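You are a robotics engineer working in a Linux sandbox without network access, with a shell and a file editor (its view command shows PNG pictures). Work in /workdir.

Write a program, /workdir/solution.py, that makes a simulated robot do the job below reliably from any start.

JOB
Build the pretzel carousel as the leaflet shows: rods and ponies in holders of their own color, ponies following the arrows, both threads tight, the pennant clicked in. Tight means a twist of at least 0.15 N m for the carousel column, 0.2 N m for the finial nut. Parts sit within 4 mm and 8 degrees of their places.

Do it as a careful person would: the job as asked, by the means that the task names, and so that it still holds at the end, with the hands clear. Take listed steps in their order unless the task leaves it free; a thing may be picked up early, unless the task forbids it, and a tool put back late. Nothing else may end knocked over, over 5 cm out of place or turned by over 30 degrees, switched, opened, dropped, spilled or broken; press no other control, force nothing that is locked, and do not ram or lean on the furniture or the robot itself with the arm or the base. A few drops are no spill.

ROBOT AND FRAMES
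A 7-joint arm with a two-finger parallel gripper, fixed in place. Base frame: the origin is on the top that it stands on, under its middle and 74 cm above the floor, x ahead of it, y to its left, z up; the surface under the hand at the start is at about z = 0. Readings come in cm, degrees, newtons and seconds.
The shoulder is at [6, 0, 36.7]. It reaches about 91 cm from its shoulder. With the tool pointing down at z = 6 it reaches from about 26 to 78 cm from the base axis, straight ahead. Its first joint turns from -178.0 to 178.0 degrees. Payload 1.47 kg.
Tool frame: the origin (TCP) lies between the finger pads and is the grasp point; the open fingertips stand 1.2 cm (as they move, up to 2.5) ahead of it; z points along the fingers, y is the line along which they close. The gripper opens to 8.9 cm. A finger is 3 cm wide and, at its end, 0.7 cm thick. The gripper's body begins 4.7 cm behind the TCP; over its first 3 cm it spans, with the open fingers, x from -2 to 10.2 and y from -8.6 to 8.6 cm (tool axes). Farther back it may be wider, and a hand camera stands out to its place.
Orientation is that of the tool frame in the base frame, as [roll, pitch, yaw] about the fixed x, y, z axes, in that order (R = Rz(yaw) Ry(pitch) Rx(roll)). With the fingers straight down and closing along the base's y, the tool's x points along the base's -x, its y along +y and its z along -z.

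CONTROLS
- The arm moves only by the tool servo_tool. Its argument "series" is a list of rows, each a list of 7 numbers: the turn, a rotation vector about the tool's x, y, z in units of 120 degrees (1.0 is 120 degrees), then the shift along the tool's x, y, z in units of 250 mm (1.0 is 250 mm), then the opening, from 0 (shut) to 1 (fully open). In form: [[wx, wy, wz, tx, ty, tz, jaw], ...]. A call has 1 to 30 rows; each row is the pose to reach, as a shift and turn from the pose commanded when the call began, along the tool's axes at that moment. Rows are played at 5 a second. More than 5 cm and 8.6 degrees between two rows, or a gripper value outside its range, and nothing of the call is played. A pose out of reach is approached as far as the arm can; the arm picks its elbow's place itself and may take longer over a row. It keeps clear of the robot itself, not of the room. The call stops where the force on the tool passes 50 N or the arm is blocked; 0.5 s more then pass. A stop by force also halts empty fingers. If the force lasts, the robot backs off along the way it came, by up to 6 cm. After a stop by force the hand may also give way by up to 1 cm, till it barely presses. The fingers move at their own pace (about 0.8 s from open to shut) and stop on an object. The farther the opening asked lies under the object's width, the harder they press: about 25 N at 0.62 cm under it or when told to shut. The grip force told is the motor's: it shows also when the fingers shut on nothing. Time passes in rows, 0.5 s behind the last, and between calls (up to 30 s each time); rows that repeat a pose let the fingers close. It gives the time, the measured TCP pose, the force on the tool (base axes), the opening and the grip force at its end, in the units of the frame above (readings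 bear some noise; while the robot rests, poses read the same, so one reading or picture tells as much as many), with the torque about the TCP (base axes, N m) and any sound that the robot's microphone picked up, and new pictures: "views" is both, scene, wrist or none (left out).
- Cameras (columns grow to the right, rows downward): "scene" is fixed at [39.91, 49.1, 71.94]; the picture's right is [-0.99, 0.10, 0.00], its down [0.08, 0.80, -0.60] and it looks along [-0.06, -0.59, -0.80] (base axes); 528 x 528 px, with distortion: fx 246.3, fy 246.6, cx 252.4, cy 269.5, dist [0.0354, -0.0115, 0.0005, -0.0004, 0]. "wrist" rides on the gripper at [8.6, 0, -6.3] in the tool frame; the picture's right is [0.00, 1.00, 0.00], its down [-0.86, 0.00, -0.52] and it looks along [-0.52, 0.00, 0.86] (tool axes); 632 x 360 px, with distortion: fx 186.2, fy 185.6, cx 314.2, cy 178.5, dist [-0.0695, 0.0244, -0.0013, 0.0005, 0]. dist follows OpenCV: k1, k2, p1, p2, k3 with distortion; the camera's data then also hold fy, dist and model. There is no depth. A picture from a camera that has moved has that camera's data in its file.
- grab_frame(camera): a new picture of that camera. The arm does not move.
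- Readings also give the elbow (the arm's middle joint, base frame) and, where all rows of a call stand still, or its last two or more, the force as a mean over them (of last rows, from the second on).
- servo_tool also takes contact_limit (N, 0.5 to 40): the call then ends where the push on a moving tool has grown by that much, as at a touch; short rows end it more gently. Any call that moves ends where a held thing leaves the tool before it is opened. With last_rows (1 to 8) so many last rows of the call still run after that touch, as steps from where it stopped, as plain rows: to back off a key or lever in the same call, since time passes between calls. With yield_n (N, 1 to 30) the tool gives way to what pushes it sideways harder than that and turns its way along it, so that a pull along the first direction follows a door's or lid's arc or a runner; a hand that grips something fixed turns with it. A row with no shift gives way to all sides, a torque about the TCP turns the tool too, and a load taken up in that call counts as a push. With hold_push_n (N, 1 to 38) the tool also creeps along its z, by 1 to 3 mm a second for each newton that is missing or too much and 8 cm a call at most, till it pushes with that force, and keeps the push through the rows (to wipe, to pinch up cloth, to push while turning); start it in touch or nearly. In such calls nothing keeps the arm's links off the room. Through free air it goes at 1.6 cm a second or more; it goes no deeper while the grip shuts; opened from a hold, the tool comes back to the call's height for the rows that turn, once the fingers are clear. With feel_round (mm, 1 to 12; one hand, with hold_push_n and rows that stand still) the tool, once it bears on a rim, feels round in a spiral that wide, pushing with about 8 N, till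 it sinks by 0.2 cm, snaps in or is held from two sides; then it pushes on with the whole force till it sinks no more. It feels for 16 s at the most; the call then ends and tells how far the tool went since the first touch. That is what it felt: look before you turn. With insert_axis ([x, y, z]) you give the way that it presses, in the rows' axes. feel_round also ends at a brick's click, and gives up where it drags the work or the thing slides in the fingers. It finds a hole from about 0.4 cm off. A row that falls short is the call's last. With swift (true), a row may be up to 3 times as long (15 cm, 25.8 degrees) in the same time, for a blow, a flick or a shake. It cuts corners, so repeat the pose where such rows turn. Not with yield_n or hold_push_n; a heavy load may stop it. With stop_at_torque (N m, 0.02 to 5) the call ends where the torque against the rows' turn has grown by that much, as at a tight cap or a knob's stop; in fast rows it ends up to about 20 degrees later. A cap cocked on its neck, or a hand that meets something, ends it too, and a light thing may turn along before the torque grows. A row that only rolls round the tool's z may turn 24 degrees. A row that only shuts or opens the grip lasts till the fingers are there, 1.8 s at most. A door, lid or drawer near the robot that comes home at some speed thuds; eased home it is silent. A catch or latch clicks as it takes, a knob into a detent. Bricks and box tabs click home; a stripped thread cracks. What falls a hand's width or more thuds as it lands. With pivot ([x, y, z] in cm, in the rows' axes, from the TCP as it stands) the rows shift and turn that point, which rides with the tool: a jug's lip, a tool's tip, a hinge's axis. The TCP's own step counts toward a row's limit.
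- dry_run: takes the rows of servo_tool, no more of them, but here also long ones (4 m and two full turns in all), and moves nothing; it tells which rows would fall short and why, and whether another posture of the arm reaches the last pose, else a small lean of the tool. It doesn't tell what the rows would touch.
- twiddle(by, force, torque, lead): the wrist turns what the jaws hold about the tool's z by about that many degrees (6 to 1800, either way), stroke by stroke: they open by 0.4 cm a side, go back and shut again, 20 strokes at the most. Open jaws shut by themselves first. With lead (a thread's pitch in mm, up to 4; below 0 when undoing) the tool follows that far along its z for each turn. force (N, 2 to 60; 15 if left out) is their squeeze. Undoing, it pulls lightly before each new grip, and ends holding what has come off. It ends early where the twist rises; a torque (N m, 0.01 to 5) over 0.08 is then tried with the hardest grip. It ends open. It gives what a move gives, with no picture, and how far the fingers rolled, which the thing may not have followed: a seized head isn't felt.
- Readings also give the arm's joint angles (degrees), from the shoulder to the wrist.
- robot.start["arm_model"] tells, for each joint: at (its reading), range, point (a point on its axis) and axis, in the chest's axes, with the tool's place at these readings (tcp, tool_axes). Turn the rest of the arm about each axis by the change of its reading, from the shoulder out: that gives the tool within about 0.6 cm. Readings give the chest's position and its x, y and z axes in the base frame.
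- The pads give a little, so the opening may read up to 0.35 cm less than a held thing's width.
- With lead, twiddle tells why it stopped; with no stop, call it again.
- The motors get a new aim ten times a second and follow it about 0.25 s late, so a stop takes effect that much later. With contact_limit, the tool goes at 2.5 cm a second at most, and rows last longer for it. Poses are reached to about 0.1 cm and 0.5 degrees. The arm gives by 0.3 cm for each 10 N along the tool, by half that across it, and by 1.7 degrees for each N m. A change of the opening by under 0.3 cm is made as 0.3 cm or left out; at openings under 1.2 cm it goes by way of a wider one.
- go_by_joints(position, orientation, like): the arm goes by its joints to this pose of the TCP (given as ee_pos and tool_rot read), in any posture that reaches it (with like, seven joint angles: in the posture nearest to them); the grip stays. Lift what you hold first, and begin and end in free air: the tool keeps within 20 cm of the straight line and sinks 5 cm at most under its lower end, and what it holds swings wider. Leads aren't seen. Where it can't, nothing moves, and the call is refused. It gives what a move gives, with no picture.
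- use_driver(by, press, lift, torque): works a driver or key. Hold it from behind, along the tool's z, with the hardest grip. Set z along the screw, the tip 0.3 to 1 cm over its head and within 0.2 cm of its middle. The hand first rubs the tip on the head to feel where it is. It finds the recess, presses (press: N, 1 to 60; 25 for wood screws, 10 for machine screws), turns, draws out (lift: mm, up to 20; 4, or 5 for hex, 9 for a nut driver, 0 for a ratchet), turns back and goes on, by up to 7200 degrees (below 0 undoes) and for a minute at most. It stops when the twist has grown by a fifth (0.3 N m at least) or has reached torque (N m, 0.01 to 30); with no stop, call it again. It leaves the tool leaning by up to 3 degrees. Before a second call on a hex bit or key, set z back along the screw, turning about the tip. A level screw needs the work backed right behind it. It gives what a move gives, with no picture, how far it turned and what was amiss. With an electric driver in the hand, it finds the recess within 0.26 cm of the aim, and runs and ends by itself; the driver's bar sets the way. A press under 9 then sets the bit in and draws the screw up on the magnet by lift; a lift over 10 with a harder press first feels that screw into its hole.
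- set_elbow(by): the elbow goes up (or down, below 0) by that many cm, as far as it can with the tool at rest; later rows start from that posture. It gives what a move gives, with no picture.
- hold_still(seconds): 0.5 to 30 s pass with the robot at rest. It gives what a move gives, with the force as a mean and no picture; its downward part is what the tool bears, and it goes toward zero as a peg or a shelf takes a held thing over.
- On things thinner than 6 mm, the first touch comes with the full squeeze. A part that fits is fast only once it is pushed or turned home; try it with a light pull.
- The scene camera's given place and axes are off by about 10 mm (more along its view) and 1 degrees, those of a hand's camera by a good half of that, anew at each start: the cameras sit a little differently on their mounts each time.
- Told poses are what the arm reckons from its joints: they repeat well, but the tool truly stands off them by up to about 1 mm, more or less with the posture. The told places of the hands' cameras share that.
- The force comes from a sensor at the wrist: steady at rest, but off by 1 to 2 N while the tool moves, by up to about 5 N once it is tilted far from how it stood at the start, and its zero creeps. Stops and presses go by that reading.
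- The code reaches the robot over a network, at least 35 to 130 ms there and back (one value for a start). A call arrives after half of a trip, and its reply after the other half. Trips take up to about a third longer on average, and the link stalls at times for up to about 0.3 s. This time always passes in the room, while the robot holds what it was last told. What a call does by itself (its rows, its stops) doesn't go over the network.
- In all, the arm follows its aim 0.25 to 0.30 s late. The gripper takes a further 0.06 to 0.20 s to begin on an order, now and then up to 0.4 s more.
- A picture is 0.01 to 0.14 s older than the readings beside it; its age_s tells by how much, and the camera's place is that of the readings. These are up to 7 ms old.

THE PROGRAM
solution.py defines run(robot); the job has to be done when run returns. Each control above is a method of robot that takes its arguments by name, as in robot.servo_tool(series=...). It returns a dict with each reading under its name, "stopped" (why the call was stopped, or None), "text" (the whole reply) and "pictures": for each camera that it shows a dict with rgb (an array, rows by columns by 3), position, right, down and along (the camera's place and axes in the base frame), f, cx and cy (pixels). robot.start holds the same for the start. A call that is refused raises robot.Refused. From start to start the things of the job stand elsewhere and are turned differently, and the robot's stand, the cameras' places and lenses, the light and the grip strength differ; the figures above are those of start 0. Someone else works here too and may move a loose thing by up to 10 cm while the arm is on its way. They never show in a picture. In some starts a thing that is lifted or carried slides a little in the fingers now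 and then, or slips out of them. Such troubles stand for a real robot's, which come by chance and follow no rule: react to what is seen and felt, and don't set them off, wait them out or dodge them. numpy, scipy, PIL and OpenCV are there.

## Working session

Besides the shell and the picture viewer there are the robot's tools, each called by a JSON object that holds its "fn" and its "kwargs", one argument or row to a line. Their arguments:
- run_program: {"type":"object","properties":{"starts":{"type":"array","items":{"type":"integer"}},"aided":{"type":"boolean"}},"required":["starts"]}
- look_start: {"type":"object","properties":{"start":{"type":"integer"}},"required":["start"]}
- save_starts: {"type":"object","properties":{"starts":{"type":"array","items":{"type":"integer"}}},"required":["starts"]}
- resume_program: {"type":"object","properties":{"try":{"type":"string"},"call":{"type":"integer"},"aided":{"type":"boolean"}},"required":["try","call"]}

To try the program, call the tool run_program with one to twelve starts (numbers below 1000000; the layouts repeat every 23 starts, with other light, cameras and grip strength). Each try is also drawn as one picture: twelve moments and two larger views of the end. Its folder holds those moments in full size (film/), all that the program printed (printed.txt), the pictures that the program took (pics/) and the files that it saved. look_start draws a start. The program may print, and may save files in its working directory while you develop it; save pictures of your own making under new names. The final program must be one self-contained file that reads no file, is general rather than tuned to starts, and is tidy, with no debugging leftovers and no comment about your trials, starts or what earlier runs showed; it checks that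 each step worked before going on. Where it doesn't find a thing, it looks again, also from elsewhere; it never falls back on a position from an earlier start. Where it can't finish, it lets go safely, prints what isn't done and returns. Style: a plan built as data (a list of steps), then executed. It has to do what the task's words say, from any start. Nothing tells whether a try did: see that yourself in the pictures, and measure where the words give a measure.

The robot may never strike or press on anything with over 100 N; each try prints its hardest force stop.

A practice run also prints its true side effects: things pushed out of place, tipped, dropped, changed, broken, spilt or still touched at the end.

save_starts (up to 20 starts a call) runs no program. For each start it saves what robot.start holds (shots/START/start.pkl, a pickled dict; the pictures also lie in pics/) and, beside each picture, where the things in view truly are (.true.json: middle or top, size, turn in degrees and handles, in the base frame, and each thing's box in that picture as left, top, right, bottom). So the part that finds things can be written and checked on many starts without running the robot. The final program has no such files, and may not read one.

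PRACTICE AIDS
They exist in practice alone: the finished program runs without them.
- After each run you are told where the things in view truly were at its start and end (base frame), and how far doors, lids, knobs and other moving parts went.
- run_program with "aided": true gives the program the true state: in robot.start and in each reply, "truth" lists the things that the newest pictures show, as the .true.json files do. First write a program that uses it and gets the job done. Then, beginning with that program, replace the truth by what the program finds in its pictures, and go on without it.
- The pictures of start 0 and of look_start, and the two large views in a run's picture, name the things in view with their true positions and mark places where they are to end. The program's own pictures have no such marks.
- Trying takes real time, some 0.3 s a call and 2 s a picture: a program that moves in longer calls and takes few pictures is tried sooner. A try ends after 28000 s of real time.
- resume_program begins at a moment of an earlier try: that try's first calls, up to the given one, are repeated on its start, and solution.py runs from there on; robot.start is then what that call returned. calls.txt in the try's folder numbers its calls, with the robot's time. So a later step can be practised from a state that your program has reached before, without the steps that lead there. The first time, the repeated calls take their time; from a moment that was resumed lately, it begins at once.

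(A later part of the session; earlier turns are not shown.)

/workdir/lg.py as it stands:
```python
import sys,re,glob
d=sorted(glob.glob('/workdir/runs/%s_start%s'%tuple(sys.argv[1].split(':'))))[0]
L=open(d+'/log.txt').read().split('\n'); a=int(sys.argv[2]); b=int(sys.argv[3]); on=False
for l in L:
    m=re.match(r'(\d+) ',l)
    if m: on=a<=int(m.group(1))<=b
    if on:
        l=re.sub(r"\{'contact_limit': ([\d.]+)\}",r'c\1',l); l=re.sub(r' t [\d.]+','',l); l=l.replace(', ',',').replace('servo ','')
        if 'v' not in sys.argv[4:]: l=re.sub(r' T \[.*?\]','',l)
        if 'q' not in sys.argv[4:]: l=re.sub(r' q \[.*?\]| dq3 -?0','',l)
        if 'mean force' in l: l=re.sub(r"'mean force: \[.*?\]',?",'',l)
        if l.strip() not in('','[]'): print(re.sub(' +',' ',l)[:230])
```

```bash
cd /workdir && cat src/e_table* src/g_fit* src/h_search*
```

```text
# ---------------------------------------------------------------- the table and the room

TALLEST = 28.0


def grid(xs, ys, z=0.0):
    return np.stack(np.meshgrid(xs, ys, [z], indexing="ij"), axis=-1)[:, :, 0]


class Table:
    """The teal top as a rectangle, x along its length. Its ends count as walls, its far side as a full bench."""

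    def __init__(self, views):
        cells = grid(np.arange(-130.0, 131), np.arange(-130.0, 131))
        teal, seen = np.zeros((2,) + cells.shape[:2], np.uint8)
        for view in views:
            uv = view.project(cells)
            shown = view.inside(uv) & (np.linalg.norm(cells - view.eye, axis=-1) < 3 * view.eye[2])
            teal |= shown & is_teal(sample(tones(cv2.GaussianBlur(view.smooth, (0, 0), 1.0)), uv))
            seen |= shown
        count, labels, stats, _ = cv2.connectedComponentsWithStats(cv2.morphologyEx(teal, cv2.MORPH_OPEN, None))
        if count < 2 or stats[1:, 4].max() < 1500:
            raise Trouble("the table top is not in view")
        main = 1 + np.argmax(stats[1:, 4])
        away = cv2.distanceTransform((labels != main).astype(np.uint8), cv2.DIST_L2, 3)
        top = np.isin(labels, [k for k in range(1, count) if stats[k, 4] > 60 and away[labels == k].min() < 25])
        rim = top & (cv2.erode(top.astype(np.uint8), None) == 0)
        true_edge = cv2.erode(seen, None, iterations=2)[rim] > 0

        def support(yaw):
            q = (cells[rim] @ rot("z", yaw))[:, :2]
            return np.exp(-(np.minimum(q - q.min(axis=0), q.max(axis=0) - q).min(axis=1)[true_edge] / 2) ** 2).sum()

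        yaw = max(np.arange(0, 90, 0.5), key=support)
        extent = np.ptp(cells[rim] @ rot("z", yaw), axis=0)
        yaw += 90 * (extent[1] > extent[0])
        q = cells[rim] @ rot("z", yaw)
        self.T = frame(rot("z", yaw) @ (q.min(axis=0) + q.max(axis=0)) / 2, rot("z", yaw))
        self.half = np.ptp(q, axis=0)[:2] / 2
        x, y = self.half
        self.top = box(-x, x, -y, y, -10, 0, self.T)
        self.unexplored = box(-x, x, -y, y, 0, TALLEST, self.T)
        far = -np.sign(inv(self.T)[1, 3])
        self.room = STAND + box(-x, x, far * y, far * (y + 80), -10, TALLEST, self.T)
        for s in (-1, 1):
            self.room += box(s * (x - 2), s * (x + 80), -200, 200, -10, 200, self.T)

    def inset(self, P):
        """How far points lie inside the table's edges."""
        return (self.half - np.abs(apply(inv(self.T), P)[..., :2])).min(axis=-1)


# ---------------------------------------------------------------- things and where they sit

# A place for a thing: 'turns' are the yaws that fit as well, 'lift' is how far above it the thing is free,
# 'depth' how far it goes in below the last rim that could hold it up, 'spins' whether the hand turns round there,
# 'guide' a loose plate that it passes on the way in.
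Seat = collections.namedtuple("Seat", "host pose turns lift depth spins rest guide",
                              defaults=(ROUND, 1.0, 1.2, False, "upright", None))


class Thing:
    """Something on the table. Its pose is kept relative to its host, so it follows whatever it stands in."""

    def __init__(self, name, shape, colour=None, berths=()):
        self.name, self.shape, self.colour, self.berths = name, shape, colour, berths
        self.host, self.local, self.seat, self.guests, self.marks = None, np.eye(4), None, [], []
        self.rest = next(iter(shape.rests))

    def __str__(self):
        return f"{self.colour} {self.name}" if self.colour else self.name

    @property
    def T(self):
        return self.host.T @ self.local if self.host else self.local

    @property
    def held(self):
        return self.host.held if isinstance(self.host, Thing) else self.host is not None

    def put(self, local, host=None, rest="upright", seat=None):
        if self.host:
            self.host.guests.remove(self)
        if host:
            host.guests.append(self)
        self.host, self.local, self.rest, self.seat = host, local, rest, seat
        return self

    def settle(self, seat, turn=0.0):
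        return self.put(seat.pose @ flat(0, 0, turn), seat.host, seat.rest, seat)

    def lay(self, T, seats=()):
        """Takes a pose in which the thing was seen: in one of the seats, or else loose and named by its nearest rest."""
        for seat in seats:
            D = inv(seat_pose(seat)) @ T
            if norm(D[:2, 3]) < 0.45 and -1 < D[2, 3] < 0.45 and D[2, 2] > math.cos(math.radians(10)):
                aligned = seat.turns is ROUND or any(abs(wrap(yaw_of(D) - turn)) < 6 for turn in seat.turns)
                return self.put(inv(seat.host.T) @ T, seat.host, "upright", seat if aligned else seat._replace())
        spun = [T @ flat(0, 0, turn) for turn in (range(360) if self.shape.turns is ROUND else (0,))]
        name, T = max(itertools.product(self.shape.rests, spun), key=lambda way: self.shape.rests[way[0]].pose[2, :3] @ way[1][2, :3])
        on_top = T[2, 3] > self.shape.rests[name].pose[2, 3] + 0.3
        return self.put(T, None, name, Seat(None, T, lift=3.0) if on_top else None)

    def grips(self):
        """The grips for the way it lies; all that it has where it lies askew."""
        rests = self.shape.rests
        askew = rests[self.rest].pose[2, :3] @ self.T[2, :3] < math.cos(math.radians(10))
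        return [grip for name in (rests if askew else [self.rest]) for grip in rests[name].grips]

    def painted(self, spots):
        """Coloured spots of its shape as (colour, points in the base frame)."""
        return [(self.colour if colour == "own" else colour, apply(self.T, P)) for colour, P in spots]

    def root(self):
        return self.host.root() if isinstance(self.host, Thing) else self

    def family(self):
        return [self] + [member for guest in self.guests for member in guest.family()]

    def blocks(self):
        return self.shape.blocks.moved(self.T)


def bulk(things):
    return sum((thing.blocks() for thing in things), Blocks())


@contextlib.contextmanager
def in_thought(things):
    """Lets things be moved in the scene, and puts them back afterwards."""
    before = [(thing.local, thing.host, thing.rest, thing.seat) for thing in things]
    try:
        yield
    finally:
        for thing, state in zip(things, before):
            thing.put(*state)


def seat_pose(seat, turn=0.0):
    return (seat.host.T if seat.host else np.eye(4)) @ seat.pose @ flat(0, 0, turn)


class Scene:
    """The table and the things on it, as last seen."""

    def __init__(self, table):
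        self.table, self.things, self.explored = table, [], False

    def others(self, things=()):
        return [thing for thing in self.things if thing not in things and not thing.held]

    def vacant(self, seats, thing):
        """Those of the seats that are free for a thing."""
        return [seat for seat in seats if not any(norm((other.T - seat_pose(seat))[:3, 3]) < 1
                                                  for other in self.others([thing, seat.host]))]

    def obstacles(self, without=()):
        return self.table.room + self.table.top + (bulk(self.others(without)) if self.explored else self.table.unexplored)

    def spots(self, thing, shoulder, rest="upright", apart=8):
        """Seats on the bare table: roomy ones at a handy distance from the arm first."""
        P = apply(self.table.T, grid(*(np.arange(-h, h, 2.0) for h in self.table.half)).reshape(-1, 3))
        balls = moved_balls(thing.shape.rests[rest].pose, thing.shape.balls)
        middle = (balls.min(axis=0) + balls.max(axis=0))[:2] / 2
        size = (np.linalg.norm(balls[:, :2] - middle, axis=1) + balls[:, 3]).max()
        blocks = self.table.room + bulk(self.others(thing.family()))
        foot, waist, head = (blocks.nearest(P + z * UP) for z in (1, 8, 20))
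        foot = np.minimum(foot, waist) - size
        cost = (((np.linalg.norm((P - shoulder)[:, :2], axis=1) - 44) / 12) ** 2 + 4 * np.maximum(0, 1 - head / 26)
                + 1.5 * np.maximum(0, 1 - foot / 8) + np.linalg.norm(P - thing.T[:3, 3], axis=1) / 50)
        cost[(foot < 1.5) | (self.table.inset(P) < size + 3)] = np.inf
        while np.isfinite(cost.min()):
            p = P[np.argmin(cost)]
            cost[np.linalg.norm(P - p, axis=1) < apart] = np.inf
            if rest == "upright":
                yield Seat(None, flat(*p[:2], yaw_of(thing.T)))
                continue
            for yaw in heading(p - shoulder) + np.array([70, -70]):
                yield Seat(None, flat(*p[:2], yaw) @ flat(*-middle) @ thing.shape.rests[rest].pose, (0,), rest=rest)


# ---------------------------------------------------------------- fitting outlines to pictures

def seen_outline(things, view, hiders):
    """Points on the things' outlines that the view should show, their pixels and the outline's normals there."""
    rows = []
    for thing in things:
        for solid in thing.shape.solids:
            W = thing.T @ solid.T
            r = solid.outline(apply(inv(W), view.eye))
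            rows.append(np.c_[apply(W, r[:, :3]), r[:, 3:6] @ W[:3, :3].T, r[:, 6:] @ W[:3, :3].T])
    rows = np.concatenate(rows)
    rows = rows[view.inside(view.project(rows[:, :3]), 5)]
    for blocks, grow in ((bulk(things), -0.06), (hiders, 0.1), (view.gripper if things[0].held else view.hand, 0.15)):
        rows = rows[~blocks.hides(view.eye, rows[:, :3], grow)]
    P, along = rows[:, :3], rows[:, 3:6] / np.linalg.norm(rows[:, 3:6], axis=1, keepdims=True)
    uv = view.project(P)
    tangent = view.project(P + 0.01 * along) - uv
    normal = tangent[:, ::-1] * (-1, 1) / (np.linalg.norm(tangent, axis=1, keepdims=True) + 1e-12)
    outward = ((view.project(P + 0.01 * rows[:, 6:]) - uv) * normal).sum(axis=1, keepdims=True)
    return P, uv, normal * np.sign(outward)


def edge_offsets(view, uv, normal, radius):
    """Pixels along each normal to the nearest clear edge, or nan. A wide search heeds only where the table begins."""
    steps = np.arange(-radius - 1, radius + 1.01, 0.25)
    line = sample(view.likeness("table") if radius > 6 else view.smooth, uv[:, None] + normal[:, None] * steps[:, None])
    change, steps = line[:, 8:] - line[:, :-8], steps[4:-4]
    contrast = 50 * change if radius > 6 else np.linalg.norm(change, axis=2)
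    peaks = np.zeros(contrast.shape, bool)
    peaks[:, 2:-2] = (contrast[:, 2:-2] >= contrast[:, 1:-3]) & (contrast[:, 2:-2] > contrast[:, 3:-1])
    k = np.clip(np.argmax(peaks * contrast * np.exp(-0.5 * (steps / radius) ** 2), axis=1), 2, len(steps) - 3)
    i = np.arange(len(k))
    a, b, c = contrast[i, k - 2], contrast[i, k], contrast[i, k + 2]
    offset = steps[k] + 0.5 * np.clip(0.5 * (a - c) / np.minimum(a - 2 * b + c, -1e-6), -1, 1)
    return np.where(peaks[i, k] & (b > 14), offset, np.nan)


class Fit:
    """A thing whose pose is to be fitted: 'spread' tells how far it may be off along and about the axes,
    and 'focus' is a point near which the outline counts most."""

    def __init__(self, thing, scene, spread, axes=None, focus=None):
        self.thing, self.spread, self.focus = thing, np.maximum(spread, 1e-4), focus
        self.members = [member for member in thing.family() if norm((member.T - thing.T)[:2, 3]) < 0.5]
        self.hiders = STAND + bulk(scene.others(self.members))
        self.about, self.before = frame(thing.T[:3, 3], axes), thing.T
        self.count, self.match = 0, 0.0

    def weights(self, P):
        return np.ones(len(P)) if self.focus is None else 0.3 + 3 * np.exp(-((P - self.focus) ** 2).sum(axis=1) / 12)

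    def set(self, x):
        T = self.about @ twist(x) @ inv(self.about) @ self.before
        self.thing.local = inv(self.thing.host.T) @ T if self.thing.host else T


def slopes(T, P, pull):
    """Change of the pixel offsets with a shift (cm) and a turn (degrees) in the frame T."""
    pull = pull @ T[:3, :3]
    return np.c_[pull, np.cross(apply(inv(T), P), pull) * math.pi / 180]


def adjust(fits, views, radii=(5, 3, 2, 1.5), mount=None):
    """Moves the things till their outlines lie on the pictures' edges; with 'mount' also the camera on its bracket."""
    spread = np.concatenate([fit.spread for fit in fits] + [np.full(6, 1e-4 if mount is None else 0.7)])
    x = np.zeros(len(spread))
    for radius in radii:
        A, b, heed, owner = [], [], [], []
        for (k, fit), view in itertools.product(enumerate(fits), views):
            P, uv, normal = seen_outline(fit.members, view, fit.hiders)
            pull = np.stack([((view.project(P + 0.01 * e) - uv) * normal).sum(axis=1) * 100 for e in np.eye(3)], axis=1)
            J = np.zeros((len(P), len(x)))
            J[:, 6 * k:6 * k + 6], J[:, -6:] = slopes(fit.about @ twist(x[6 * k:6 * k + 6]), P, pull), -slopes(view.T, P, pull)
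            A.append(J)
            b.append(edge_offsets(view, uv, normal, radius))
            heed.append(fit.weights(P))
            owner.append(np.full(len(P), k))
        A, b, heed, owner = map(np.concatenate, (A, b, heed, owner))
        found, b, step = np.isfinite(b), np.nan_to_num(b), np.zeros(len(x))
        for scale in np.maximum(0.35, 0.6 * radius * 0.7 ** np.arange(10)):
            weight = 2 * heed * found / (1 + ((b - A @ step) / scale / 1.5) ** 2) ** 2
            step = np.linalg.solve((A.T * weight) @ A + np.diag(spread ** -2), (A.T * weight) @ b - x / spread ** 2)
        close = found & (np.abs(b - A @ step) < 0.8)
        x += step
        for k, fit in enumerate(fits):
            fit.set(x[6 * k:6 * k + 6])
            fit.count = int((owner == k).sum())
            fit.match = close[owner == k].sum() / max(fit.count, 1)
        for view in views if mount is not None else ():
            view.T = view.told @ mount @ twist(x[-6:])
    return None if mount is None else mount @ twist(x[-6:])


# ---------------------------------------------------------------- finding things by their colours

CELL = 0.5
BORDER = 70


def colour_spots(things):
    """The things' coloured points that show from above, in groups of one colour (base frame)."""
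    spots = collections.defaultdict(list)
    for thing in things:
        cover = bulk(other for other in things if other is not thing)
        for k, (colour, P) in enumerate(thing.painted(thing.shape.spots + thing.marks)):
            shown = ~cover.hides(thing.T[:3, 3] + 500 * UP, P + 0.3 * UP)
            if shown.any() and not (colour == "green" and thing.host):
                spots[colour, thing.name, k].append(P[shown])
    return [(key[0], np.concatenate(P)) for key, P in spots.items()]


def tones_at(P, views, hiders):
    """The tones of those points that the views show."""
    seen = []
    for view in views:
        uv = view.project(P)
        seen.append(sample(view.tone, uv[view.inside(uv) & ~(hiders + view.hand).hides(view.eye, P, 0.1)]))
    return np.concatenate(seen)


def agreement(colour, P, views, hiders):
    """Mean likeness of points to a colour; the less the views show of them, the nearer to a half."""
    likeness = likenesses(tones_at(P, views, hiders))[colour]
    return (likeness.sum() + 0.25) / (len(likeness) + 0.5)


def clear_of(hiders, view):
    """A picture that is 1 where the view shows neither the hand nor the hiders."""
    rows, columns = view.rgb.shape[:2]
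    rays = view.rays(grid(np.arange(2, columns, 4), np.arange(2, rows, 4))[..., :2])
    ends = view.eye + rays * (view.eye[2] / np.maximum(-rays[:, 2:], 0.2))
    hidden = (view.hand + hiders).hides(view.eye, ends, 0.4).reshape(-1, len(range(2, rows, 4))).T
    return cv2.resize(1 - hidden.astype(np.float32), (columns, rows))


def tumbled_poses(thing, views, hiders, places):
    """Poses, any way up and at any of the places, that bring the thing's coloured points onto their colours."""
    clear, rng = [clear_of(hiders, view) for view in views], np.random.default_rng(0)
    middle = np.concatenate([P for _, P in thing.shape.body]).mean(axis=0)
    groups = [(P - middle, [shown * view.likeness(colour) + 0.25 * (1 - shown) for view, shown in zip(views, clear)])
              for (colour, _), (_, P) in zip(thing.painted(thing.shape.body), thing.shape.body)]

    def agreeing(P, pictures):
        pixels = (view.project(P) for view in views)
        seen = [np.where(view.inside(uv), sample(picture, uv), 0.25).mean(axis=-1) for view, picture, uv in zip(views, pictures, pixels)]
        return np.log(0.1 + np.array(seen)).mean(axis=0)

    def score(p, turns):
        spread = [p[:, None] + P @ turns.as_matrix().transpose(0, 2, 1) for P, _ in groups]
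        return sum(len(P[0]) * (agreeing(P, pictures) + np.minimum(0, P[..., 2].min(axis=1))) for P, (_, pictures) in zip(spread, groups))

    seeds = places[np.argsort(-agreeing(places[:, None], groups[0][1]))[:60]]
    p, turns = rng.choice(seeds, 12000) + rng.normal(0, 0.7, (12000, 3)), Rotation.from_quat(rng.normal(size=(12000, 4)))
    best = np.argsort(-score(p, turns))[:120]
    for scale in (0.5, 0.35, 0.25, 0.15, 0.1):
        best = np.repeat(best, 30)
        jolt = rng.normal(0, scale, (len(best), 6)) * (np.arange(len(best)) % 30 > 0)[:, None]
        p, turns = p[best] + jolt[:, :3], Rotation.from_rotvec(0.5 * jolt[:, 3:]) * turns[best]
        scores = score(p, turns)
        best = np.arange(0, len(p), 30) + scores.reshape(-1, 30).argmax(axis=1)
    poses, body = [], np.concatenate([P for _, P in thing.shape.body])
    for k in best[np.argsort(-scores[best])]:
        T = frame(p[k], turns[int(k)].as_matrix()) @ frame(-middle)
        if all(np.abs(apply(T, body) - apply(other, body)).max() > 1 for other in poses):
            poses.append(T)
    return poses[:10]


class Chart:
    """What several views show over the table, as layers of colour at any height."""

    def __init__(self, table, views, hiders):
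        self.table, self.views = table, views
        self.places = apply(table.T, grid(*(np.arange(-h, h, CELL) for h in table.half)))
        self.layers = {("inside", 0): np.pad(np.ones(self.places.shape[:2], np.float32), BORDER)}
        self.clear = [clear_of(hiders, view) for view in views]

    def layer(self, colour, z):
        if (colour, z) not in self.layers:
            total, weight = 0.02, 0.1
            for view, clear in zip(self.views, self.clear):
                uv = view.project(self.places + z * UP)
                shown = view.inside(uv) * sample(clear, uv)
                total, weight = total + shown * sample(view.likeness(colour), uv), weight + shown
            self.layers[colour, z] = np.pad((total / weight).astype(np.float32), BORDER, constant_values=0.2)
        return self.layers[colour, z]

    def scores(self, spots, yaw):
        """How well the spots, turned by yaw, fit with their origin at each place on the table."""
        rows, columns = self.places.shape[:2]
        score = 1.0
        for colour, P, floor in spots:
            total = np.zeros((rows, columns), np.float32)
            for (i, j, _), z in zip(np.round(P @ rot("z", yaw).T / CELL).astype(int) + BORDER, np.round(P[:, 2] * 2) / 2):
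                total += self.layer(colour, z)[i:i + rows, j:j + columns]
            score = score * (floor + (1.03 - floor) * total / len(P))
        return score ** (1 / len(spots))

    def search(self, thing, rest, taken, near=(0, 0, 0), reach=np.inf):
        """The best (score, pose) for a thing that lies that way off the taken blocks, and any rival turned about."""
        before, thing.local = thing.local, thing.shape.rests[rest].pose
        spots, blocks = [(colour, P, 0.03) for colour, P in colour_spots(thing.family())], thing.blocks()
        thing.local = before
        around = grid(np.arange(-23, 23, 0.4), np.arange(-23, 23, 0.4)).reshape(-1, 3)
        around = around[np.abs(np.minimum(blocks.nearest(around + 0.4 * UP), blocks.nearest(around + 1.2 * UP)) - 1.2) < 0.2]
        spots.append(("table", around[np.argsort(np.arctan2(around[:, 1], around[:, 0]))][::max(1, len(around) // 28)], 0.28))
        allowed = taken.nearest(self.places.reshape(-1, 3) + 0.8 * UP).reshape(self.places.shape[:2]) > 0.3
        allowed &= np.linalg.norm((self.places - near)[..., :2], axis=-1) < reach
        period = 360 if rest != "upright" or thing.marks or thing.guests else 360 / len(thing.shape.turns)
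        count = math.ceil(math.radians(period) * max(np.abs(P[:, :2]).max() for _, P, _ in spots) / 0.8)
        found = []
        for yaw in np.arange(count) * period / count:
            score = self.scores(spots, yaw) * allowed
            k = np.unravel_index(np.argmax(score), score.shape)
            found.append((score[k], flat(*self.places[k][:2], yaw_of(self.table.T) + yaw) @ thing.shape.rests[rest].pose))
        found.sort(key=first, reverse=True)
        rivals = [result for result in found if result[0] > 0.75 * found[0][0] and turn_between(result[1], found[0][1]) > 100]
        return found[:1] + rivals[:1]
```

```bash
cd /workdir && for s in 1 2 3 4 5 16 19 22; do echo "== $s"; grep -n "^## " runs/033_start$s/log.txt | grep -v "done: seat the .* rod" | cut -c1-110 | awk '{ $1=""; print }' | head -40 | tr '\n' ';' | cut -c1-1500; echo; done
```

```text
== 1
 prepared [52s]; done: make room round the base [54s]; screw on the column: the column is not where it was [73s]; screw on the column: the column is not where it was [100s]; done: screw on the column [312s]; done: seat the rod guide [381s]; seat the purple pony: the purple pony doesn't go in [689s]; done: make room round the base [712s]; seat the purple pony: the purple pony doesn't go in [767s]; done: make room round the base [788s]; seat the purple pony: the purple pony is not where it was [835s]; seat the purple pony: something is in the way [878s]; seat the purple pony: the purple pony doesn't sit right [962s]; seat the purple pony: no grip serves for the purple pony [963s]; seat the purple pony: the purple pony is not where it was [976s]; seat the purple pony: the pony tray is not where it was [1020s]; seat the purple pony: the pony tray is not where it was [1065s]; seat the purple pony: the pony tray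 is not where it was [1111s]; seat the purple pony: the pony tray is not where it was [1159s]; seat the purple pony: the pony tray is not where it was [1206s]; seat the purple pony: the pony tray is not where it was [1252s]; seat the purple pony: the pony tray is not where it was [1298s]; seat the purple pony: the pony tray is not where it was [1342s]; seat the yellow pony: the pony tray is not where it was [1383s]; seat the yellow pony: the pony tray is not where it was [1425s]; seat the yellow pony: the pony tray is not where it was [1683s]; seat the yellow pony: the pony 

== 2
 prepared [54s]; done: make room round the base [127s]; done: screw on the column [303s]; done: seat the rod guide [358s]; done: seat the blue pony [654s]; done: seat the yellow pony [720s]; done: seat the blue pony [762s]; seat the purple pony: the arm was stopped on its way: the held thing left the tool; the commanded pose; seat the purple pony: the purple pony is not where it was [861s]; seat the purple pony: the purple pony is not where it was [893s]; seat the purple pony: the purple pony is not where it was [924s]; seat the purple pony: the purple pony is not where it was [957s]; seat the purple pony: the purple pony is not where it was [1019s]; seat the purple pony: the purple pony doesn't go in [1115s]; done: seat the purple pony [1214s]; done: seat the yellow pony [1255s]; done: seat the purple pony [1299s]; done: look over the base [1310s]; done: seat the canopy [1360s]; done: screw on the finial nut [1737s]; done: click in the pennant [1797s]; end real 1797s cpu 137s mem 421;

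== 3
 prepared [49s]; done: make room round the base [53s]; done: screw on the column [234s]; done: seat the rod guide [283s]; done: seat the blue pony [557s]; seat the blue pony: the blue pony doesn't go in [630s]; done: make room round the base [650s]; seat the blue pony: the blue pony doesn't go in [710s]; done: make room round the base [730s]; seat the blue pony: the blue pony is not where it was [757s]; done: seat the blue pony [900s]; done: seat the yellow pony [945s]; done: seat the yellow pony [983s]; done: seat the purple pony [1023s]; done: seat the purple pony [1072s]; done: look over the base [1085s]; done: seat the canopy [1130s]; done: screw on the finial nut [1636s]; done: click in the pennant [1761s]; end real 1761s cpu 73s mem 352;

== 4
 prepared [44s]; done: make room round the base [44s]; done: screw on the column [220s]; done: seat the rod guide [285s]; seat the purple pony: the purple pony doesn't go in [601s]; done: make room round the base [622s]; seat the purple pony: the purple pony doesn't go in [684s]; done: make room round the base [706s]; seat the purple pony: the purple pony doesn't go in [757s]; seat the purple pony: the purple pony is not where it was [806s]; done: seat the purple pony [955s]; done: seat the purple pony [994s]; seat the yellow pony: the yellow pony doesn't go in [1118s]; done: make room round the base [1140s]; done: seat the yellow pony [1175s]; done: seat the yellow pony [1263s]; done: seat the blue pony [1352s]; seat the blue pony: something is in the way [1376s]; seat the blue pony: the blue pony is not where it was [1653s]; done: seat the blue pony [1718s]; done: look over the base [1733s]; done: seat the canopy [1783s]; screw on the finial nut: the finial nut took a twist of only 0.11 N m [2104s]; done: screw on the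 finial nut [2206s]; done: click in the pennant [2347s]; end real 2347s cpu 119s mem 342;

== 5
 prepared [41s]; done: make room round the base [42s]; done: screw on the column [234s]; done: seat the rod guide [312s]; done: seat the purple pony [594s]; seat the purple pony: the arm was stopped on its way: the held thing left the tool; the commanded pose; seat the purple pony: the purple pony is not where it was [674s]; seat the purple pony: the purple pony is not where it was [738s]; seat the purple pony: the purple pony is not where it was [797s]; seat the purple pony: the purple pony is not where it was [866s]; seat the purple pony: the purple pony is not where it was [929s]; seat the purple pony: the purple pony is not where it was [991s]; seat the purple pony: the purple pony is not where it was [1056s]; seat the purple pony: the purple pony is not where it was [1121s]; seat the yellow pony: the purple pony is not where it was [1188s]; seat the yellow pony: the purple pony is not where it was [1255s]; seat the yellow pony: the purple pony is not where it was [1319s]; seat the yellow pony: the purple pony is not where it was [1378s];

== 16
 prepared [49s]; done: make room round the base [175s]; done: screw on the column [359s]; seat the rod guide: the base is not where it was [398s]; done: make room round the base [420s]; done: seat the rod guide [458s]; done: seat the purple pony [752s]; done: seat the yellow pony [798s]; seat the blue pony: the blue pony is not where it was [815s]; seat the blue pony: no grip serves for the blue pony [829s]; done: seat the purple pony [877s]; done: seat the yellow pony [926s]; seat the blue pony: the blue pony is not where it was [943s]; seat the blue pony: the blue pony is not where it was [983s]; seat the blue pony: no grip serves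 for the blue pony [1047s]; seat the blue pony: no grip serves for the blue pony [1048s]; seat the blue pony: no grip serves for the blue pony [1048s]; seat the blue pony: no grip serves for the blue pony [1049s]; seat the blue pony: no grip serves for the blue pony [1049s]; seat the blue pony: no grip serves for the blue pony [1050s]; seat the blue pony: no grip serves for the blue pony [1050s]; seat the blue pony: no grip serves for the blue pony [1051s]; seat the blue pony: no grip serves for the blue pony [1052s]; seat the blue pony: no grip serves for the blue pony [1052s]; seat the blue pony: no grip serves for the blue pony [1053s]; seat the blue pony: no grip serves for the blue pony [1053s]; seat the blue pony: no grip serves for the blue pony [1054s]; seat the blue pony: no grip serves for the blue pony [1054s]; not done: seat the blue po

== 19
 prepared [52s]; done: make room round the base [54s]; done: screw on the column [246s]; done: seat the rod guide [303s]; done: seat the purple pony [587s]; done: seat the purple pony [637s]; done: seat the yellow pony [675s]; done: seat the blue pony [717s]; done: seat the yellow pony [810s]; seat the blue pony: go_by_joints was refused: it found no way there; nothing moved [815s]; seat the blue pony: go_by_joints was refused: it found no way there; nothing moved [821s]; done: seat the blue pony [910s]; done: look over the base [920s]; done: seat the canopy [963s]; screw on the finial nut: the finial nut took a twist of only 0.00 N m [1351s]; screw on the finial nut: the arm was stopped on its way: the force on the tool passed its limit at 62 N; done: screw on the finial nut [1426s]; done: click in the pennant [1731s]; end real 1731s cpu 82s mem 209;

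== 22
 prepared [48s]; done: make room round the base [51s]; done: screw on the column [239s]; done: seat the rod guide [301s]; seat the purple pony: there is no free way [612s]; seat the purple pony: there is no free way [616s]; seat the purple pony: there is no free way [673s]; seat the purple pony: there is no free way [677s]; seat the purple pony: the purple pony is not where it was [747s]; seat the purple pony: no grip serves for the purple pony [763s]; seat the yellow pony: go_by_joints was refused: it found no way there; nothing moved [772s]; done: seat the yellow pony [811s]; seat the yellow pony: the yellow pony is not where it was [846s]; seat the yellow pony: no grip serves for the yellow pony [902s]; seat the blue pony: go_by_joints was refused: it found no way there; nothing moved [967s]; seat the blue pony: the blue pony doesn't go in [1035s]; done: make room round the base [1057s]; seat the blue pony: the blue pony doesn't go in [1119s]; done: make room round the base [1141s]; seat the blue pony: the blue pony is not where it was [1174s]; seat the blue pony: go_by_joints was refused: it found no way there; nothing moved [1273s]; done: seat the blue pony [1315s]; seat the blue pony: go_by_joints was refused: it found no way there; nothing moved [1384s]; done: seat the blue pony [1416s]; seat the purple pony: no grip serves for the purple pony [1416s]; seat the yellow pony: no grip serves for the yellow pony [1417s]; seat the purple pony: no grip serves for the purple 
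```

```bash
cd /workdir && cat dev.py | head -70; ls runs/033_start22 | grep -v "^[sp][0-9]" | head -80 | tr '\n' ' '
```

```text
# development wrapper: logs every call and keeps every picture
import sys; sys.path.insert(0,'/workdir')
import pickle, time, numpy as np
SKIP=('time','ee_pos','tool_rot','contact_force','torque','gripper_width','gripper_force','joint angles','elbow','chest position','chest axes',"joints allow a turn about the tool's z of",'stops so far','mean force','hardest press of base, trunk or arm so far')
def P(*a):
    with open('log.txt','a') as f: print(*a,file=f)
class Spy:
    def __init__(s,r): s.r=r; s.start=r.start; s.Refused=r.Refused; s.last=r.start; s.n=0; s.calls=0; s.truth=None
    def __getattr__(s,name):
        def f(**k):
            s.calls+=1
            try: l=getattr(s.r,name)(**k)
            except s.Refused as e: s.calls-=1; P(s.calls,name,'REFUSED',e,{a:np.round(b,1).tolist() for a,b in k.items() if a in('position','orientation','like')}); raise
            if name=='grab_frame':
                d=dict(l['pictures'][k['camera']]); d.update(ee_pos=s.last['ee_pos'],tool_rot=s.last['tool_rot'],w=s.last['gripper_width'],q=s.last['joint angles'],truth=l.get('truth'))
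                s.truth=l.get('truth'); pickle.dump(d,open('p%03d.pkl'%s.n,'wb')); P(s.calls,'pic p%03d'%s.n); s.n+=1
                return l
            o={a:(np.round(b,2).tolist() if not isinstance(b,str) else b) for a,b in k.items() if a not in('series','views','position','orientation','like')}
            q=np.array(l['joint angles']); ex=''
            if 'like' in k: ex='dq %.0f'%np.abs(q-k['like']).max()
            elif 'series' in k: ex='n%d d%.2f dq3 %.0f'%(len(k['series']),25*np.linalg.norm(k['series'][-1][3:6]),q[2]-s.last['joint angles'][2])
            P(s.calls,name[:5],o or '',ex,'t',l['time'],l['ee_pos'],l['tool_rot'],'F',l['contact_force'],'T',l['torque'],'w',l['gripper_width'],'q',[round(x) for x in q])
            t=[x for x in l['text'].split('\n') if x.split(':')[0] not in SKIP]
            if t: P('   ',[x.replace('the force on the tool changed by as much as was asked','TOUCH').split('; the commanded')[0] for x in t])
            s.last=l
            return l
        return f
calls.txt errs.pkl film film.png job0030.pkl job0088.pkl job0115.pkl job0137.pkl job0158.pkl job0179.pkl job0201.pkl job0222.pkl job0244.pkl job0273.pkl job0296.pkl job0328.pkl job0332.pkl job0354.pkl job0397.pkl job0427.pkl job0479.pkl job0520.pkl job0544.pkl job0584.pkl job0605.pkl job0645.pkl job0666.pkl loc0328.pkl loc0374.pkl loc0380.pkl loc0397.pkl loc0479.pkl loc0520.pkl loc0544.pkl log.txt pics printed.txt solution.py start.pkl 
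```

```bash
cd /workdir && cat > t_pw.py <<'E'
import re,sys,glob,numpy as np
for run in sys.argv[1:]:
  for d in sorted(glob.glob('runs/%s*'%run)):
    try: L=open(d+'/log.txt').read().split('\n')
    except: continue
    print('==',d); cur=[]
    for i,l in enumerate(L):
        m=re.match(r'(\d+) (\w+) (.*) t ([\d.]+) \[(.*?)\] \[(.*?)\] F .* w ([\d.]+)',l)
        if not m: continue
        w=float(m.group(7)); t=float(m.group(4)); z=float(m.group(5).split(',')[2])
        if 4.6<w<5.45: cur.append((int(m.group(1)),m.group(2)[0]+('c' if 'contact' in m.group(3) else ''),t,w,z,m.group(6)))
        elif cur:
            if cur[0][3]>5.1:
                r=[float(x) for x in cur[0][5].split(',')]
                s='%d z%.1f lean%.0f:'%(cur[0][0],cur[0][4],r[1]); pw=0
                for c in cur:
                    if abs(c[3]-pw)>0.035 or c is cur[-1]: s+=' %s%.0f=%.2f'%(c[1],c[2]-cur[0][2],c[3]); pw=c[3]
                print(s[:200])
            cur=[]
E
python3 t_pw.py 032 033
```

```text
== runs/032_start0
280 z5.5 lean15: s0=5.31 s39=5.19
307 z5.6 lean-30: s0=5.28 sc23=5.28
331 z5.5 lean15: s0=5.31 sc20=5.31
354 z5.5 lean22: s0=5.28 sc22=5.28
378 z5.4 lean15: s0=5.31 s21=5.28
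402 z5.6 lean30: s0=5.28 s20=5.28
== runs/032_start12
287 z5.5 lean15: s0=5.28 s25=5.28
312 z5.6 lean-30: s0=5.31 sc23=5.28
336 z5.6 lean30: s0=5.31 s26=5.28
365 z5.6 lean30: s0=5.28 sc18=5.28
388 z5.6 lean22: s0=5.28 s40=5.21
421 z5.6 lean22: s0=5.31 s24=5.28
== runs/032_start15
300 z5.4 lean15: s0=5.28 sc22=5.28
325 z5.4 lean15: s0=5.28 sc20=5.28
350 z5.5 lean15: s0=5.28 s27=5.28
379 z5.6 lean-38: s0=5.28 sc22=5.28
403 z5.5 lean15: s0=5.32 s1=5.28 sc15=5.28
423 z5.5 lean15: s0=5.28 s38=5.14 sc51=5.14
461 z5.6 lean30: s0=5.28 sc15=5.28
481 z5.4 lean15: s0=5.28 sc22=5.28
== runs/032_start16
== runs/032_start17
294 z5.5 lean15: s0=5.27 sc23=5.27
320 z5.6 lean-30: s0=5.27 s20=5.20
344 z5.5 lean15: s0=5.33 s1=5.27 s19=5.27
367 z5.5 lean15: s0=5.27 sc21=5.27
393 z5.5 lean15: s0=5.27 s20=5.27
416 z5.5 lean15: s0=5.33 s1=5.27 sc20=5.27
441 z5.4 lean15: s0=5.27 s20=5.27
464 z5.5 lean15: s0=5.27 sc22=5.27
490 z5.6 lean22: s0=5.27 sc17=5.27
511 z5.5 lean15: s0=5.27 s25=5.27
== runs/032_start19
261 z5.5 lean15: s0=5.33 g11=5.29 sc30=5.29
286 z5.5 lean15: s0=5.29 sc17=5.29
308 z5.6 lean30: s0=5.33 s1=5.29 sc21=5.29
332 z5.5 lean22: s0=5.29 sc18=5.29
355 z5.5 lean-30: s0=5.29 s21=5.29
387 z5.4 lean15: s0=5.33 s4=5.29 sc16=5.29
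408 z5.4 lean15: s0=5.33 s1=5.29 sc24=5.29
== runs/032_start22
278 z5.6 lean30: s0=5.28 sc24=5.28
302 z5.4 lean15: s0=5.33 s1=5.28 sc20=5.28
325 z5.6 lean22: s0=5.33 s1=5.28 sc18=5.15 s31=5.15
== runs/032_start3
== runs/033_start1
299 z5.4 lean15: s0=5.29 g8=5.22 sc24=5.14 sc162=5.14
428 z5.6 lean8: s0=5.37 s1=5.33 s4=5.29 sc12=5.22 sc28=5.14 sc29=5.14
== runs/033_start16
293 z4.9 lean15: s0=5.28 s1=5.23 sc23=5.23
317 z5.5 lean15: s0=5.28 sc22=5.28
339 z5.0 lean22: s0=5.28 s4=4.75
357 z5.4 lean15: s0=5.28 sc19=5.28
378 z5.1 lean-30: s0=5.28 s4=5.23 sc27=5.23
402 z5.0 lean22: s0=5.33 s1=5.28 s3=4.75
== runs/033_start19
251 z5.1 lean-30: s0=5.33 s1=5.29 sc24=5.29
274 z5.5 lean15: s0=5.33 g10=5.29 sc24=5.29
298 z5.1 lean30: s0=5.29 sc21=5.29
320 z5.1 lean22: s0=5.29 sc22=5.29
342 z4.9 lean15: s0=5.29 sc23=5.29
366 z5.2 lean-30: s0=5.29 sc24=5.29
417 z5.5 lean15: s0=5.33 s2=5.29 sc24=5.29
== runs/033_start2
276 z5.1 lean22: s0=5.29 s4=5.25 sc33=5.25
306 z5.0 lean15: s0=5.29 sc27=5.25 sc39=5.25
339 z5.1 lean-38: s0=5.29 sc22=5.29
362 z4.9 lean15: s0=5.29 g8=4.81
469 z3.9 lean28: s0=5.25 sc19=5.25
565 z5.0 lean30: s0=5.29 sc21=5.29
586 z5.0 lean15: s0=5.29 sc21=5.29
607 z4.9 lean15: s0=5.29 sc22=5.29
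== runs/033_start22
271 z5.0 lean22: s0=5.28 sc28=5.28
294 z5.5 lean-30: s0=5.28 sc34=5.28
340 z4.9 lean15: s0=5.28 sc21=5.28
363 z5.0 lean15: s0=5.28 s4=4.75
405 z5.0 lean15: s0=5.28 sc25=5.28
435 z4.9 lean15: s0=5.28 g9=5.15 sc148=5.12
552 z5.8 lean-0: s0=5.28 sc39=5.28
592 z5.0 lean45: s0=5.25 sc22=5.20
614 z5.0 lean15: s0=5.28 sc38=5.28
653 z5.5 lean15: s0=5.28 sc18=5.28
== runs/033_start3
248 z5.0 lean38: s0=5.27 sc19=5.25
269 z4.9 lean15: s0=5.27 g8=5.17 s111=5.12 sc138=5.12
425 z5.1 lean30: s0=5.27 sc20=5.27
450 z5.6 lean-30: s0=5.27 sc21=5.27
475 z5.0 lean22: s0=5.27 sc18=5.25
495 z5.6 lean30: s0=5.27 sc22=5.27
517 z5.6 lean38: s0=5.27 sc22=5.25
== runs/033_start4
253 z5.4 lean15: s0=5.32 g5=5.20 g8=5.16 sc203=5.16
438 z5.5 lean15: s0=5.32 s2=5.28 sc40=5.28
475 z5.1 lean-30: s0=5.32 s1=5.28 sc20=5.28
497 z5.0 lean15: s0=5.32 sc17=5.28
516 z5.5 lean15: s0=5.28 g72=5.24 sc77=5.16 sc89=5.16
583 z5.0 lean15: s0=5.28 sc28=5.28
609 z5.4 lean15: s0=5.28 sc19=5.28
632 z5.1 lean22: s0=5.32 s1=5.28 g7=5.24 sc27=5.24
659 z5.1 lean-30: s0=5.28 sc18=5.28
680 z5.0 lean15: s0=5.32 s4=5.24 sc10=4.72
702 z2.9 lean15: s0=5.28 sc25=5.28
744 z2.9 lean30: s0=5.24 s1=5.20 sc26=5.20
== runs/033_start5
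253 z5.1 lean-30: s0=5.29 sc19=5.29
274 z5.5 lean15: s0=5.29 g8=4.75
```

```bash
cd /workdir && python3 lg.py 033:16 336 342; echo; python3 lg.py 033:16 399 405; echo; python3 lg.py 033:22 361 366; echo;  python3 lg.py 033:4 678 688; echo; python3 lg.py 033:5 273 279; echo; python3 lg.py 033:2 361 366
```

```text
336 pic p084
 fit blue pony n67 m0.66 [ 0.06 0.05 -0.03] [-0. -0. 0.2] | err [-0.05 0.03] z0 1.0/1.0 tilt 0 dyaw 1.1
337 c7.0 n2 d1.90 dq3 1 [20.34,-26.46,6.58] [-179.9,22.2,-163.0] F [-0.1,0.1,0.4] w 6.43
338 c4.0 n6 d1.60 dq3 1 [20.35,-26.54,4.97] [-179.9,22.2,-163.0] F [-0.2,0.1,0.4] w 6.43
339 n1 d0.00 [20.34,-26.53,4.98] [-179.9,22.2,-163.0] F [-0.1,0.2,0.6] w 5.28
340 n3 d1.60 dq3 -1 [20.33,-26.45,6.57] [-179.9,22.2,-163.0] F [0.0,0.1,0.2] w 5.28
341 n13 d13.20 dq3 -3 [20.26,-26.31,19.81] [-179.8,22.1,-163.1] F [-0.2,0.3,0.2] w 4.75
 ['stopped in row 13: the held thing left the tool']
## seat the blue pony: the blue pony is not where it was [815s]
342 n1 d0.00 [20.24,-26.32,19.82] [-179.8,22.1,-163.1] F [-0.3,0.2,0.3] w 6.48

399 pic p099
 fit blue pony n66 m0.76 [-0.01 -0.03 0.01] [-0. -0. -0.4] | err [ 0.01 -0.01] z0 1.0/1.0 tilt 0 dyaw -0.8
400 c7.0 n2 d1.90 dq3 -1 [18.21,-18.33,6.63] [-179.9,22.1,15.3] F [-0.1,0.1,0.5] w 6.53
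401 c4.0 n6 d1.60 dq3 -2 [18.26,-18.35,5.02] [-179.9,22.1,15.3] F [-0.3,0.0,0.4] w 6.53
402 n1 d0.00 [18.27,-18.36,5.05] [-179.9,22.1,15.3] F [-0.3,0.0,1.2] w 5.33
403 n3 d1.60 dq3 2 [18.22,-18.35,6.64] [-179.9,22.1,15.3] F [-0.1,-0.1,0.2] w 5.28
404 n13 d13.21 dq3 2 [18.15,-18.16,13.31] [-180.0,22.0,15.3] F [-0.1,0.1,0.1] w 4.75
 ['stopped in row 7: the held thing left the tool']
## seat the blue pony: the blue pony is not where it was [943s]
405 n1 d0.00 [18.18,-18.18,13.33] [179.9,22.0,15.2] F [-0.1,0.0,0.2] w 6.48

361 c7.0 n2 d1.90 [21.74,-18.02,6.53] [-179.9,14.9,-35.9] F [-0.6,0.6,0.2] w 6.45
362 c4.0 n6 d1.60 [21.72,-18.1,4.95] [-179.9,14.9,-35.9] F [-0.6,0.5,0.4] w 6.45
363 n1 d0.00 [21.72,-18.07,4.95] [-179.9,14.9,-36.4] F [-0.4,0.6,0.5] w 5.28
364 n3 d1.60 [21.71,-18.05,6.53] [-179.9,14.9,-36.4] F [-0.7,0.8,0.1] w 5.28
365 n13 d13.20 [21.81,-18.0,17.36] [179.7,14.9,-36.5] F [-0.5,1.2,0.3] w 4.75
 ['stopped in row 10: the held thing left the tool']
## seat the yellow pony: the yellow pony is not where it was [846s]
366 n1 d0.00 [21.82,-17.99,17.34] [179.7,15.0,-36.5] F [-0.6,0.9,0.1] w 6.47

678 c7.0 n2 d1.90 [9.08,-20.46,6.61] [180.0,15.2,-92.7] F [1.2,2.1,0.6] w 6.44
679 c4.0 n6 d1.60 dq3 1 [9.13,-20.42,4.97] [180.0,15.2,-92.7] F [1.2,2.0,0.3] w 6.44
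680 n1 d0.00 [9.12,-20.4,4.98] [180.0,15.2,-92.7] F [1.2,2.2,0.4] w 5.32
681 n3 d1.60 dq3 -2 [9.1,-20.45,6.55] [180.0,15.2,-92.7] F [1.0,1.9,0.2] w 5.32
682 n13 d13.20 dq3 1 [9.18,-20.41,19.77] [180.0,14.7,-92.8] F [1.4,1.9,0.3] w 5.24
683 go_by dq 5 [0.24,-32.08,19.72] [179.9,15.2,-91.6] F [1.3,2.0,0.4] w 5.24
684 pic p144
 fit blue pony HELD n74 m0.68 [ 0. 0.27 -0.14] [ 3.6 -0. 0. ] | err [-0.14 -0.17] z0 15.6/15.3 tilt 5 dyaw -0.6
 fit blue pony HELD n75 m0.29 [0. 0.1 0.07] [0.6 0. 0. ] | err [-0.12 -0.17] z0 15.3/15.3 tilt 5 dyaw -0.6
 fit blue pony HELD n76 m0.16 [0. 0.02 0.1 ] [-0.1 0. 0. ] | err [-0.09 -0.17] z0 14.8/15.3 tilt 5 dyaw -0.6
 fit blue pony HELD n75 m0.28 [-0. 0.14 -0.16] [ 2.1 0. -0. ] | err [-0.09 -0.18] z0 16.1/15.3 tilt 5 dyaw -0.6
685 c7.0 n5 d11.25 dq3 -1 [0.31,-32.04,12.96] [-177.8,15.0,-91.0] F [1.2,1.8,0.4] w 4.72
 ['stopped in row 3: the held thing left the tool']
## seat the blue pony: something is in the way [1376s]
686 n1 d0.00 [0.22,-32.11,12.96] [-177.8,15.0,-91.0] F [1.3,1.9,0.3] w 6.52
687 n7 d6.78 dq3 -1 [0.15,-32.2,19.71] [-177.8,15.0,-91.0] F [1.0,2.0,0.0] w 6.52
688 go_by dq 0 [-5.23,-27.68,27.26] [-179.9,-0.1,139.9] F [1.3,1.6,0.5] w 6.52

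273 c4.0 n5 d1.60 dq3 4 [35.31,-6.28,5.43] [180.0,14.8,169.2] F [0.6,-1.1,-0.1] w 6.45
274 n1 d0.00 [35.3,-6.29,5.45] [180.0,14.8,169.2] F [0.3,-1.2,-0.3] w 5.29
275 n3 d1.60 dq3 -4 [35.29,-6.27,7.05] [180.0,14.8,169.2] F [0.6,-0.8,-0.5] w 5.29
276 n8 d7.24 dq3 6 [41.07,-7.39,11.34] [180.0,14.9,169.3] F [0.5,-1.0,-0.1] w 5.29
276 go_by_joints REFUSED it found no way there; nothing moved {'position': [55.4,9.0,30.6],'like': [41.4,-7.3,-29.1,137.7,-39.5,25.1,-55.7],'orientation': [151.1,11.4,97.1]}
276 go_by_joints REFUSED it found no way there; nothing moved {'position': [55.0,-0.7,21.1],'like': [34.0,6.8,-41.3,141.0,-74.9,2.1,-66.8],'orientation': [162.8,29.7,130.7]}
277 go_by dq 2 [49.71,-4.35,15.75] [174.1,26.5,152.2] F [0.0,-1.0,-0.1] w 5.29
278 go_by dq 2 [55.02,-0.62,21.14] [162.9,29.6,130.8] F [-0.2,-1.0,-0.6] w 5.29
279 go_by dq 5 [55.7,8.35,30.14] [151.8,12.5,98.6] F [0.0,-1.2,-0.1] w 4.75
 ['stopped: the held thing left the tool']
## seat the purple pony: the arm was stopped on its way: the held thing left the tool; the commanded pose is now the measured one [615s]

361 c4.0 n6 d1.60 [52.88,38.94,4.93] [-179.8,14.8,-97.1] F [0.4,-0.4,0.2] w 6.44
362 n1 d0.00 [52.87,38.94,4.93] [-179.8,14.8,-96.6] F [0.4,0.0,-0.1] w 5.29
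363 n3 d1.60 dq3 -1 [52.85,38.99,6.54] [-179.8,14.8,-96.6] F [0.2,-0.1,-0.4] w 5.29
364 n13 d13.20 dq3 -4 [52.86,39.11,19.73] [-179.8,14.8,-96.6] F [0.4,-0.4,-0.2] w 5.29
365 go_by dq 126 [55.21,26.38,19.46] [-179.7,14.7,-15.9] F [0.2,-1.0,0.5] w 4.81
 ['heard: thud','stopped: the held thing left the tool']
## seat the purple pony: the arm was stopped on its way: the held thing left the tool; the commanded pose is now the measured one [782s]
366 n1 d0.00 [55.23,26.33,19.48] [-179.6,14.8,-16.0] F [0.2,-0.3,-0.2] w 6.47
```

```bash
cd /workdir && cat t_slide.py; python3 t_slide.py 032 033 2>&1 | cut -c1-220 | head -70; grep -l "left the tool" runs/*/log.txt runs/*/printed.txt 2>/dev/null | xargs grep -c "left the tool"
```

```text
from dv import *
import devrun,re
for d in sum((rdir(*a.split(':')) for a in sys.argv[1:]),[]):
    ev=[]; carries=[]; last=None
    for f in sorted(glob.glob(d+'/s[0-9]*.pkl')):
        e=devrun.load(f)
        if not e.arm.guests: last=None; continue
        t=e.arm.guests[0]; p=pickle.load(open(f.replace('/s','/p').replace('/ptart','/start'),'rb')) if 0 else pickle.load(open(d+'/p'+f[-7:],'rb'))
        c=[x for x in p['truth'] or [] if x['name'].split()[-1]==t.name.split()[-1]]
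        if last is None: carries.append(t.name); last=(0,0)
        if not c or t.T[2,2]<.9: continue
        H={PONY:3,ROD:6.2,COLUMN:8.55,GUIDE:1,CANOPY:2.9,NUT:1.35,BASE:2.1,PENNANT:2.25}[t.shape]
        x=min(c,key=lambda x:norm(t.T[:3,3]+H*UP-x['centre']))
        if norm(t.T[:3,3]+H*UP-x['centre'])>3: continue
        dz=t.T[2,3]+H-x['centre'][2]
        if abs(dz-last[0])>0.25 or x['tilt']-last[1]>4: ev.append('%s#%d p%s dz%.1f t%d w%.2f'%(t.name[-6:],len(carries),f[-7:-4],dz,x['tilt'],p['w'])); last=(dz,x['tilt'])
    L=open(d+'/log.txt').read()
    print(d[-11:],'carries',len(carries),'left',len(re.findall(r"held thing left the tool'",L)),ev)
/032_start0 carries 19 left 0 []
032_start12 carries 19 left 0 ['canopy#17 p118 dz0.1 t15 w2.61']
032_start15 carries 22 left 0 ['column#2 p026 dz-0.3 t0 w2.17', 'pony#16 p113 dz-0.6 t9 w5.14', 'canopy#19 p134 dz0.1 t15 w2.59']
032_start16 carries 10 left 0 []
032_start17 carries 23 left 0 ['canopy#21 p138 dz0.1 t15 w2.59']
032_start19 carries 18 left 0 []
032_start22 carries 13 left 0 ['pony#13 p090 dz0.3 t5 w5.25']
/032_start3 carries 1 left 0 ['column#1 p018 dz0.6 t0 w2.16']
/033_start1 carries 11 left 0 ['column#2 p029 dz1.0 t0 w1.59', 'pony#10 p074 dz0.1 t6 w5.22', 'pony#10 p077 dz-0.0 t21 w5.14', 'pony#10 p086 dz-0.3 t12 w5.14', 'pony#11 p096 dz0.0 t37 w5.29', 'pony#11 p097 dz-0.2 t42 w5.
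033_start16 carries 14 left 2 []
033_start19 carries 20 left 0 []
/033_start2 carries 21 left 1 ['pony#14 p120 dz0.1 t5 w5.25', 'pony#14 p121 dz-0.8 t5 w5.25']
033_start22 carries 19 left 2 ['rod#6 p043 dz0.3 t0 w1.35', 'pony#15 p107 dz0.2 t10 w5.15', 'pony#15 p110 dz0.1 t17 w5.15', 'pony#15 p118 dz-0.5 t16 w5.12', 'pony#15 p119 dz-1.1 t12 w5.12', 'pony#17 p133 dz0.1 t5 w5.25']
/033_start3 carries 20 left 0 ['pony#11 p067 dz0.1 t9 w5.17', 'pony#11 p070 dz-0.1 t20 w5.17', 'pony#11 p076 dz-0.5 t20 w5.12', 'pony#11 p079 dz-0.9 t12 w5.12', 'canopy#18 p127 dz0.1 t15 w2.60']
/033_start4 carries 25 left 1 ['pony#10 p063 dz0.2 t10 w5.16', 'pony#10 p066 dz0.2 t19 w5.16', 'pony#10 p072 dz-0.1 t19 w5.16', 'pony#10 p081 dz-0.9 t12 w5.16', 'pony#15 p115 dz0.0 t14 w5.28', 'pony#20 p144 dz0.1 t5 w5.2
/033_start5 carries 10 left 1 []
runs/029_start13/log.txt:1
runs/033_start16/log.txt:2
runs/033_start2/log.txt:2
runs/033_start22/log.txt:2
runs/033_start4/log.txt:1
runs/033_start5/log.txt:2
runs/033_start2/printed.txt:1
runs/033_start5/printed.txt:1
```

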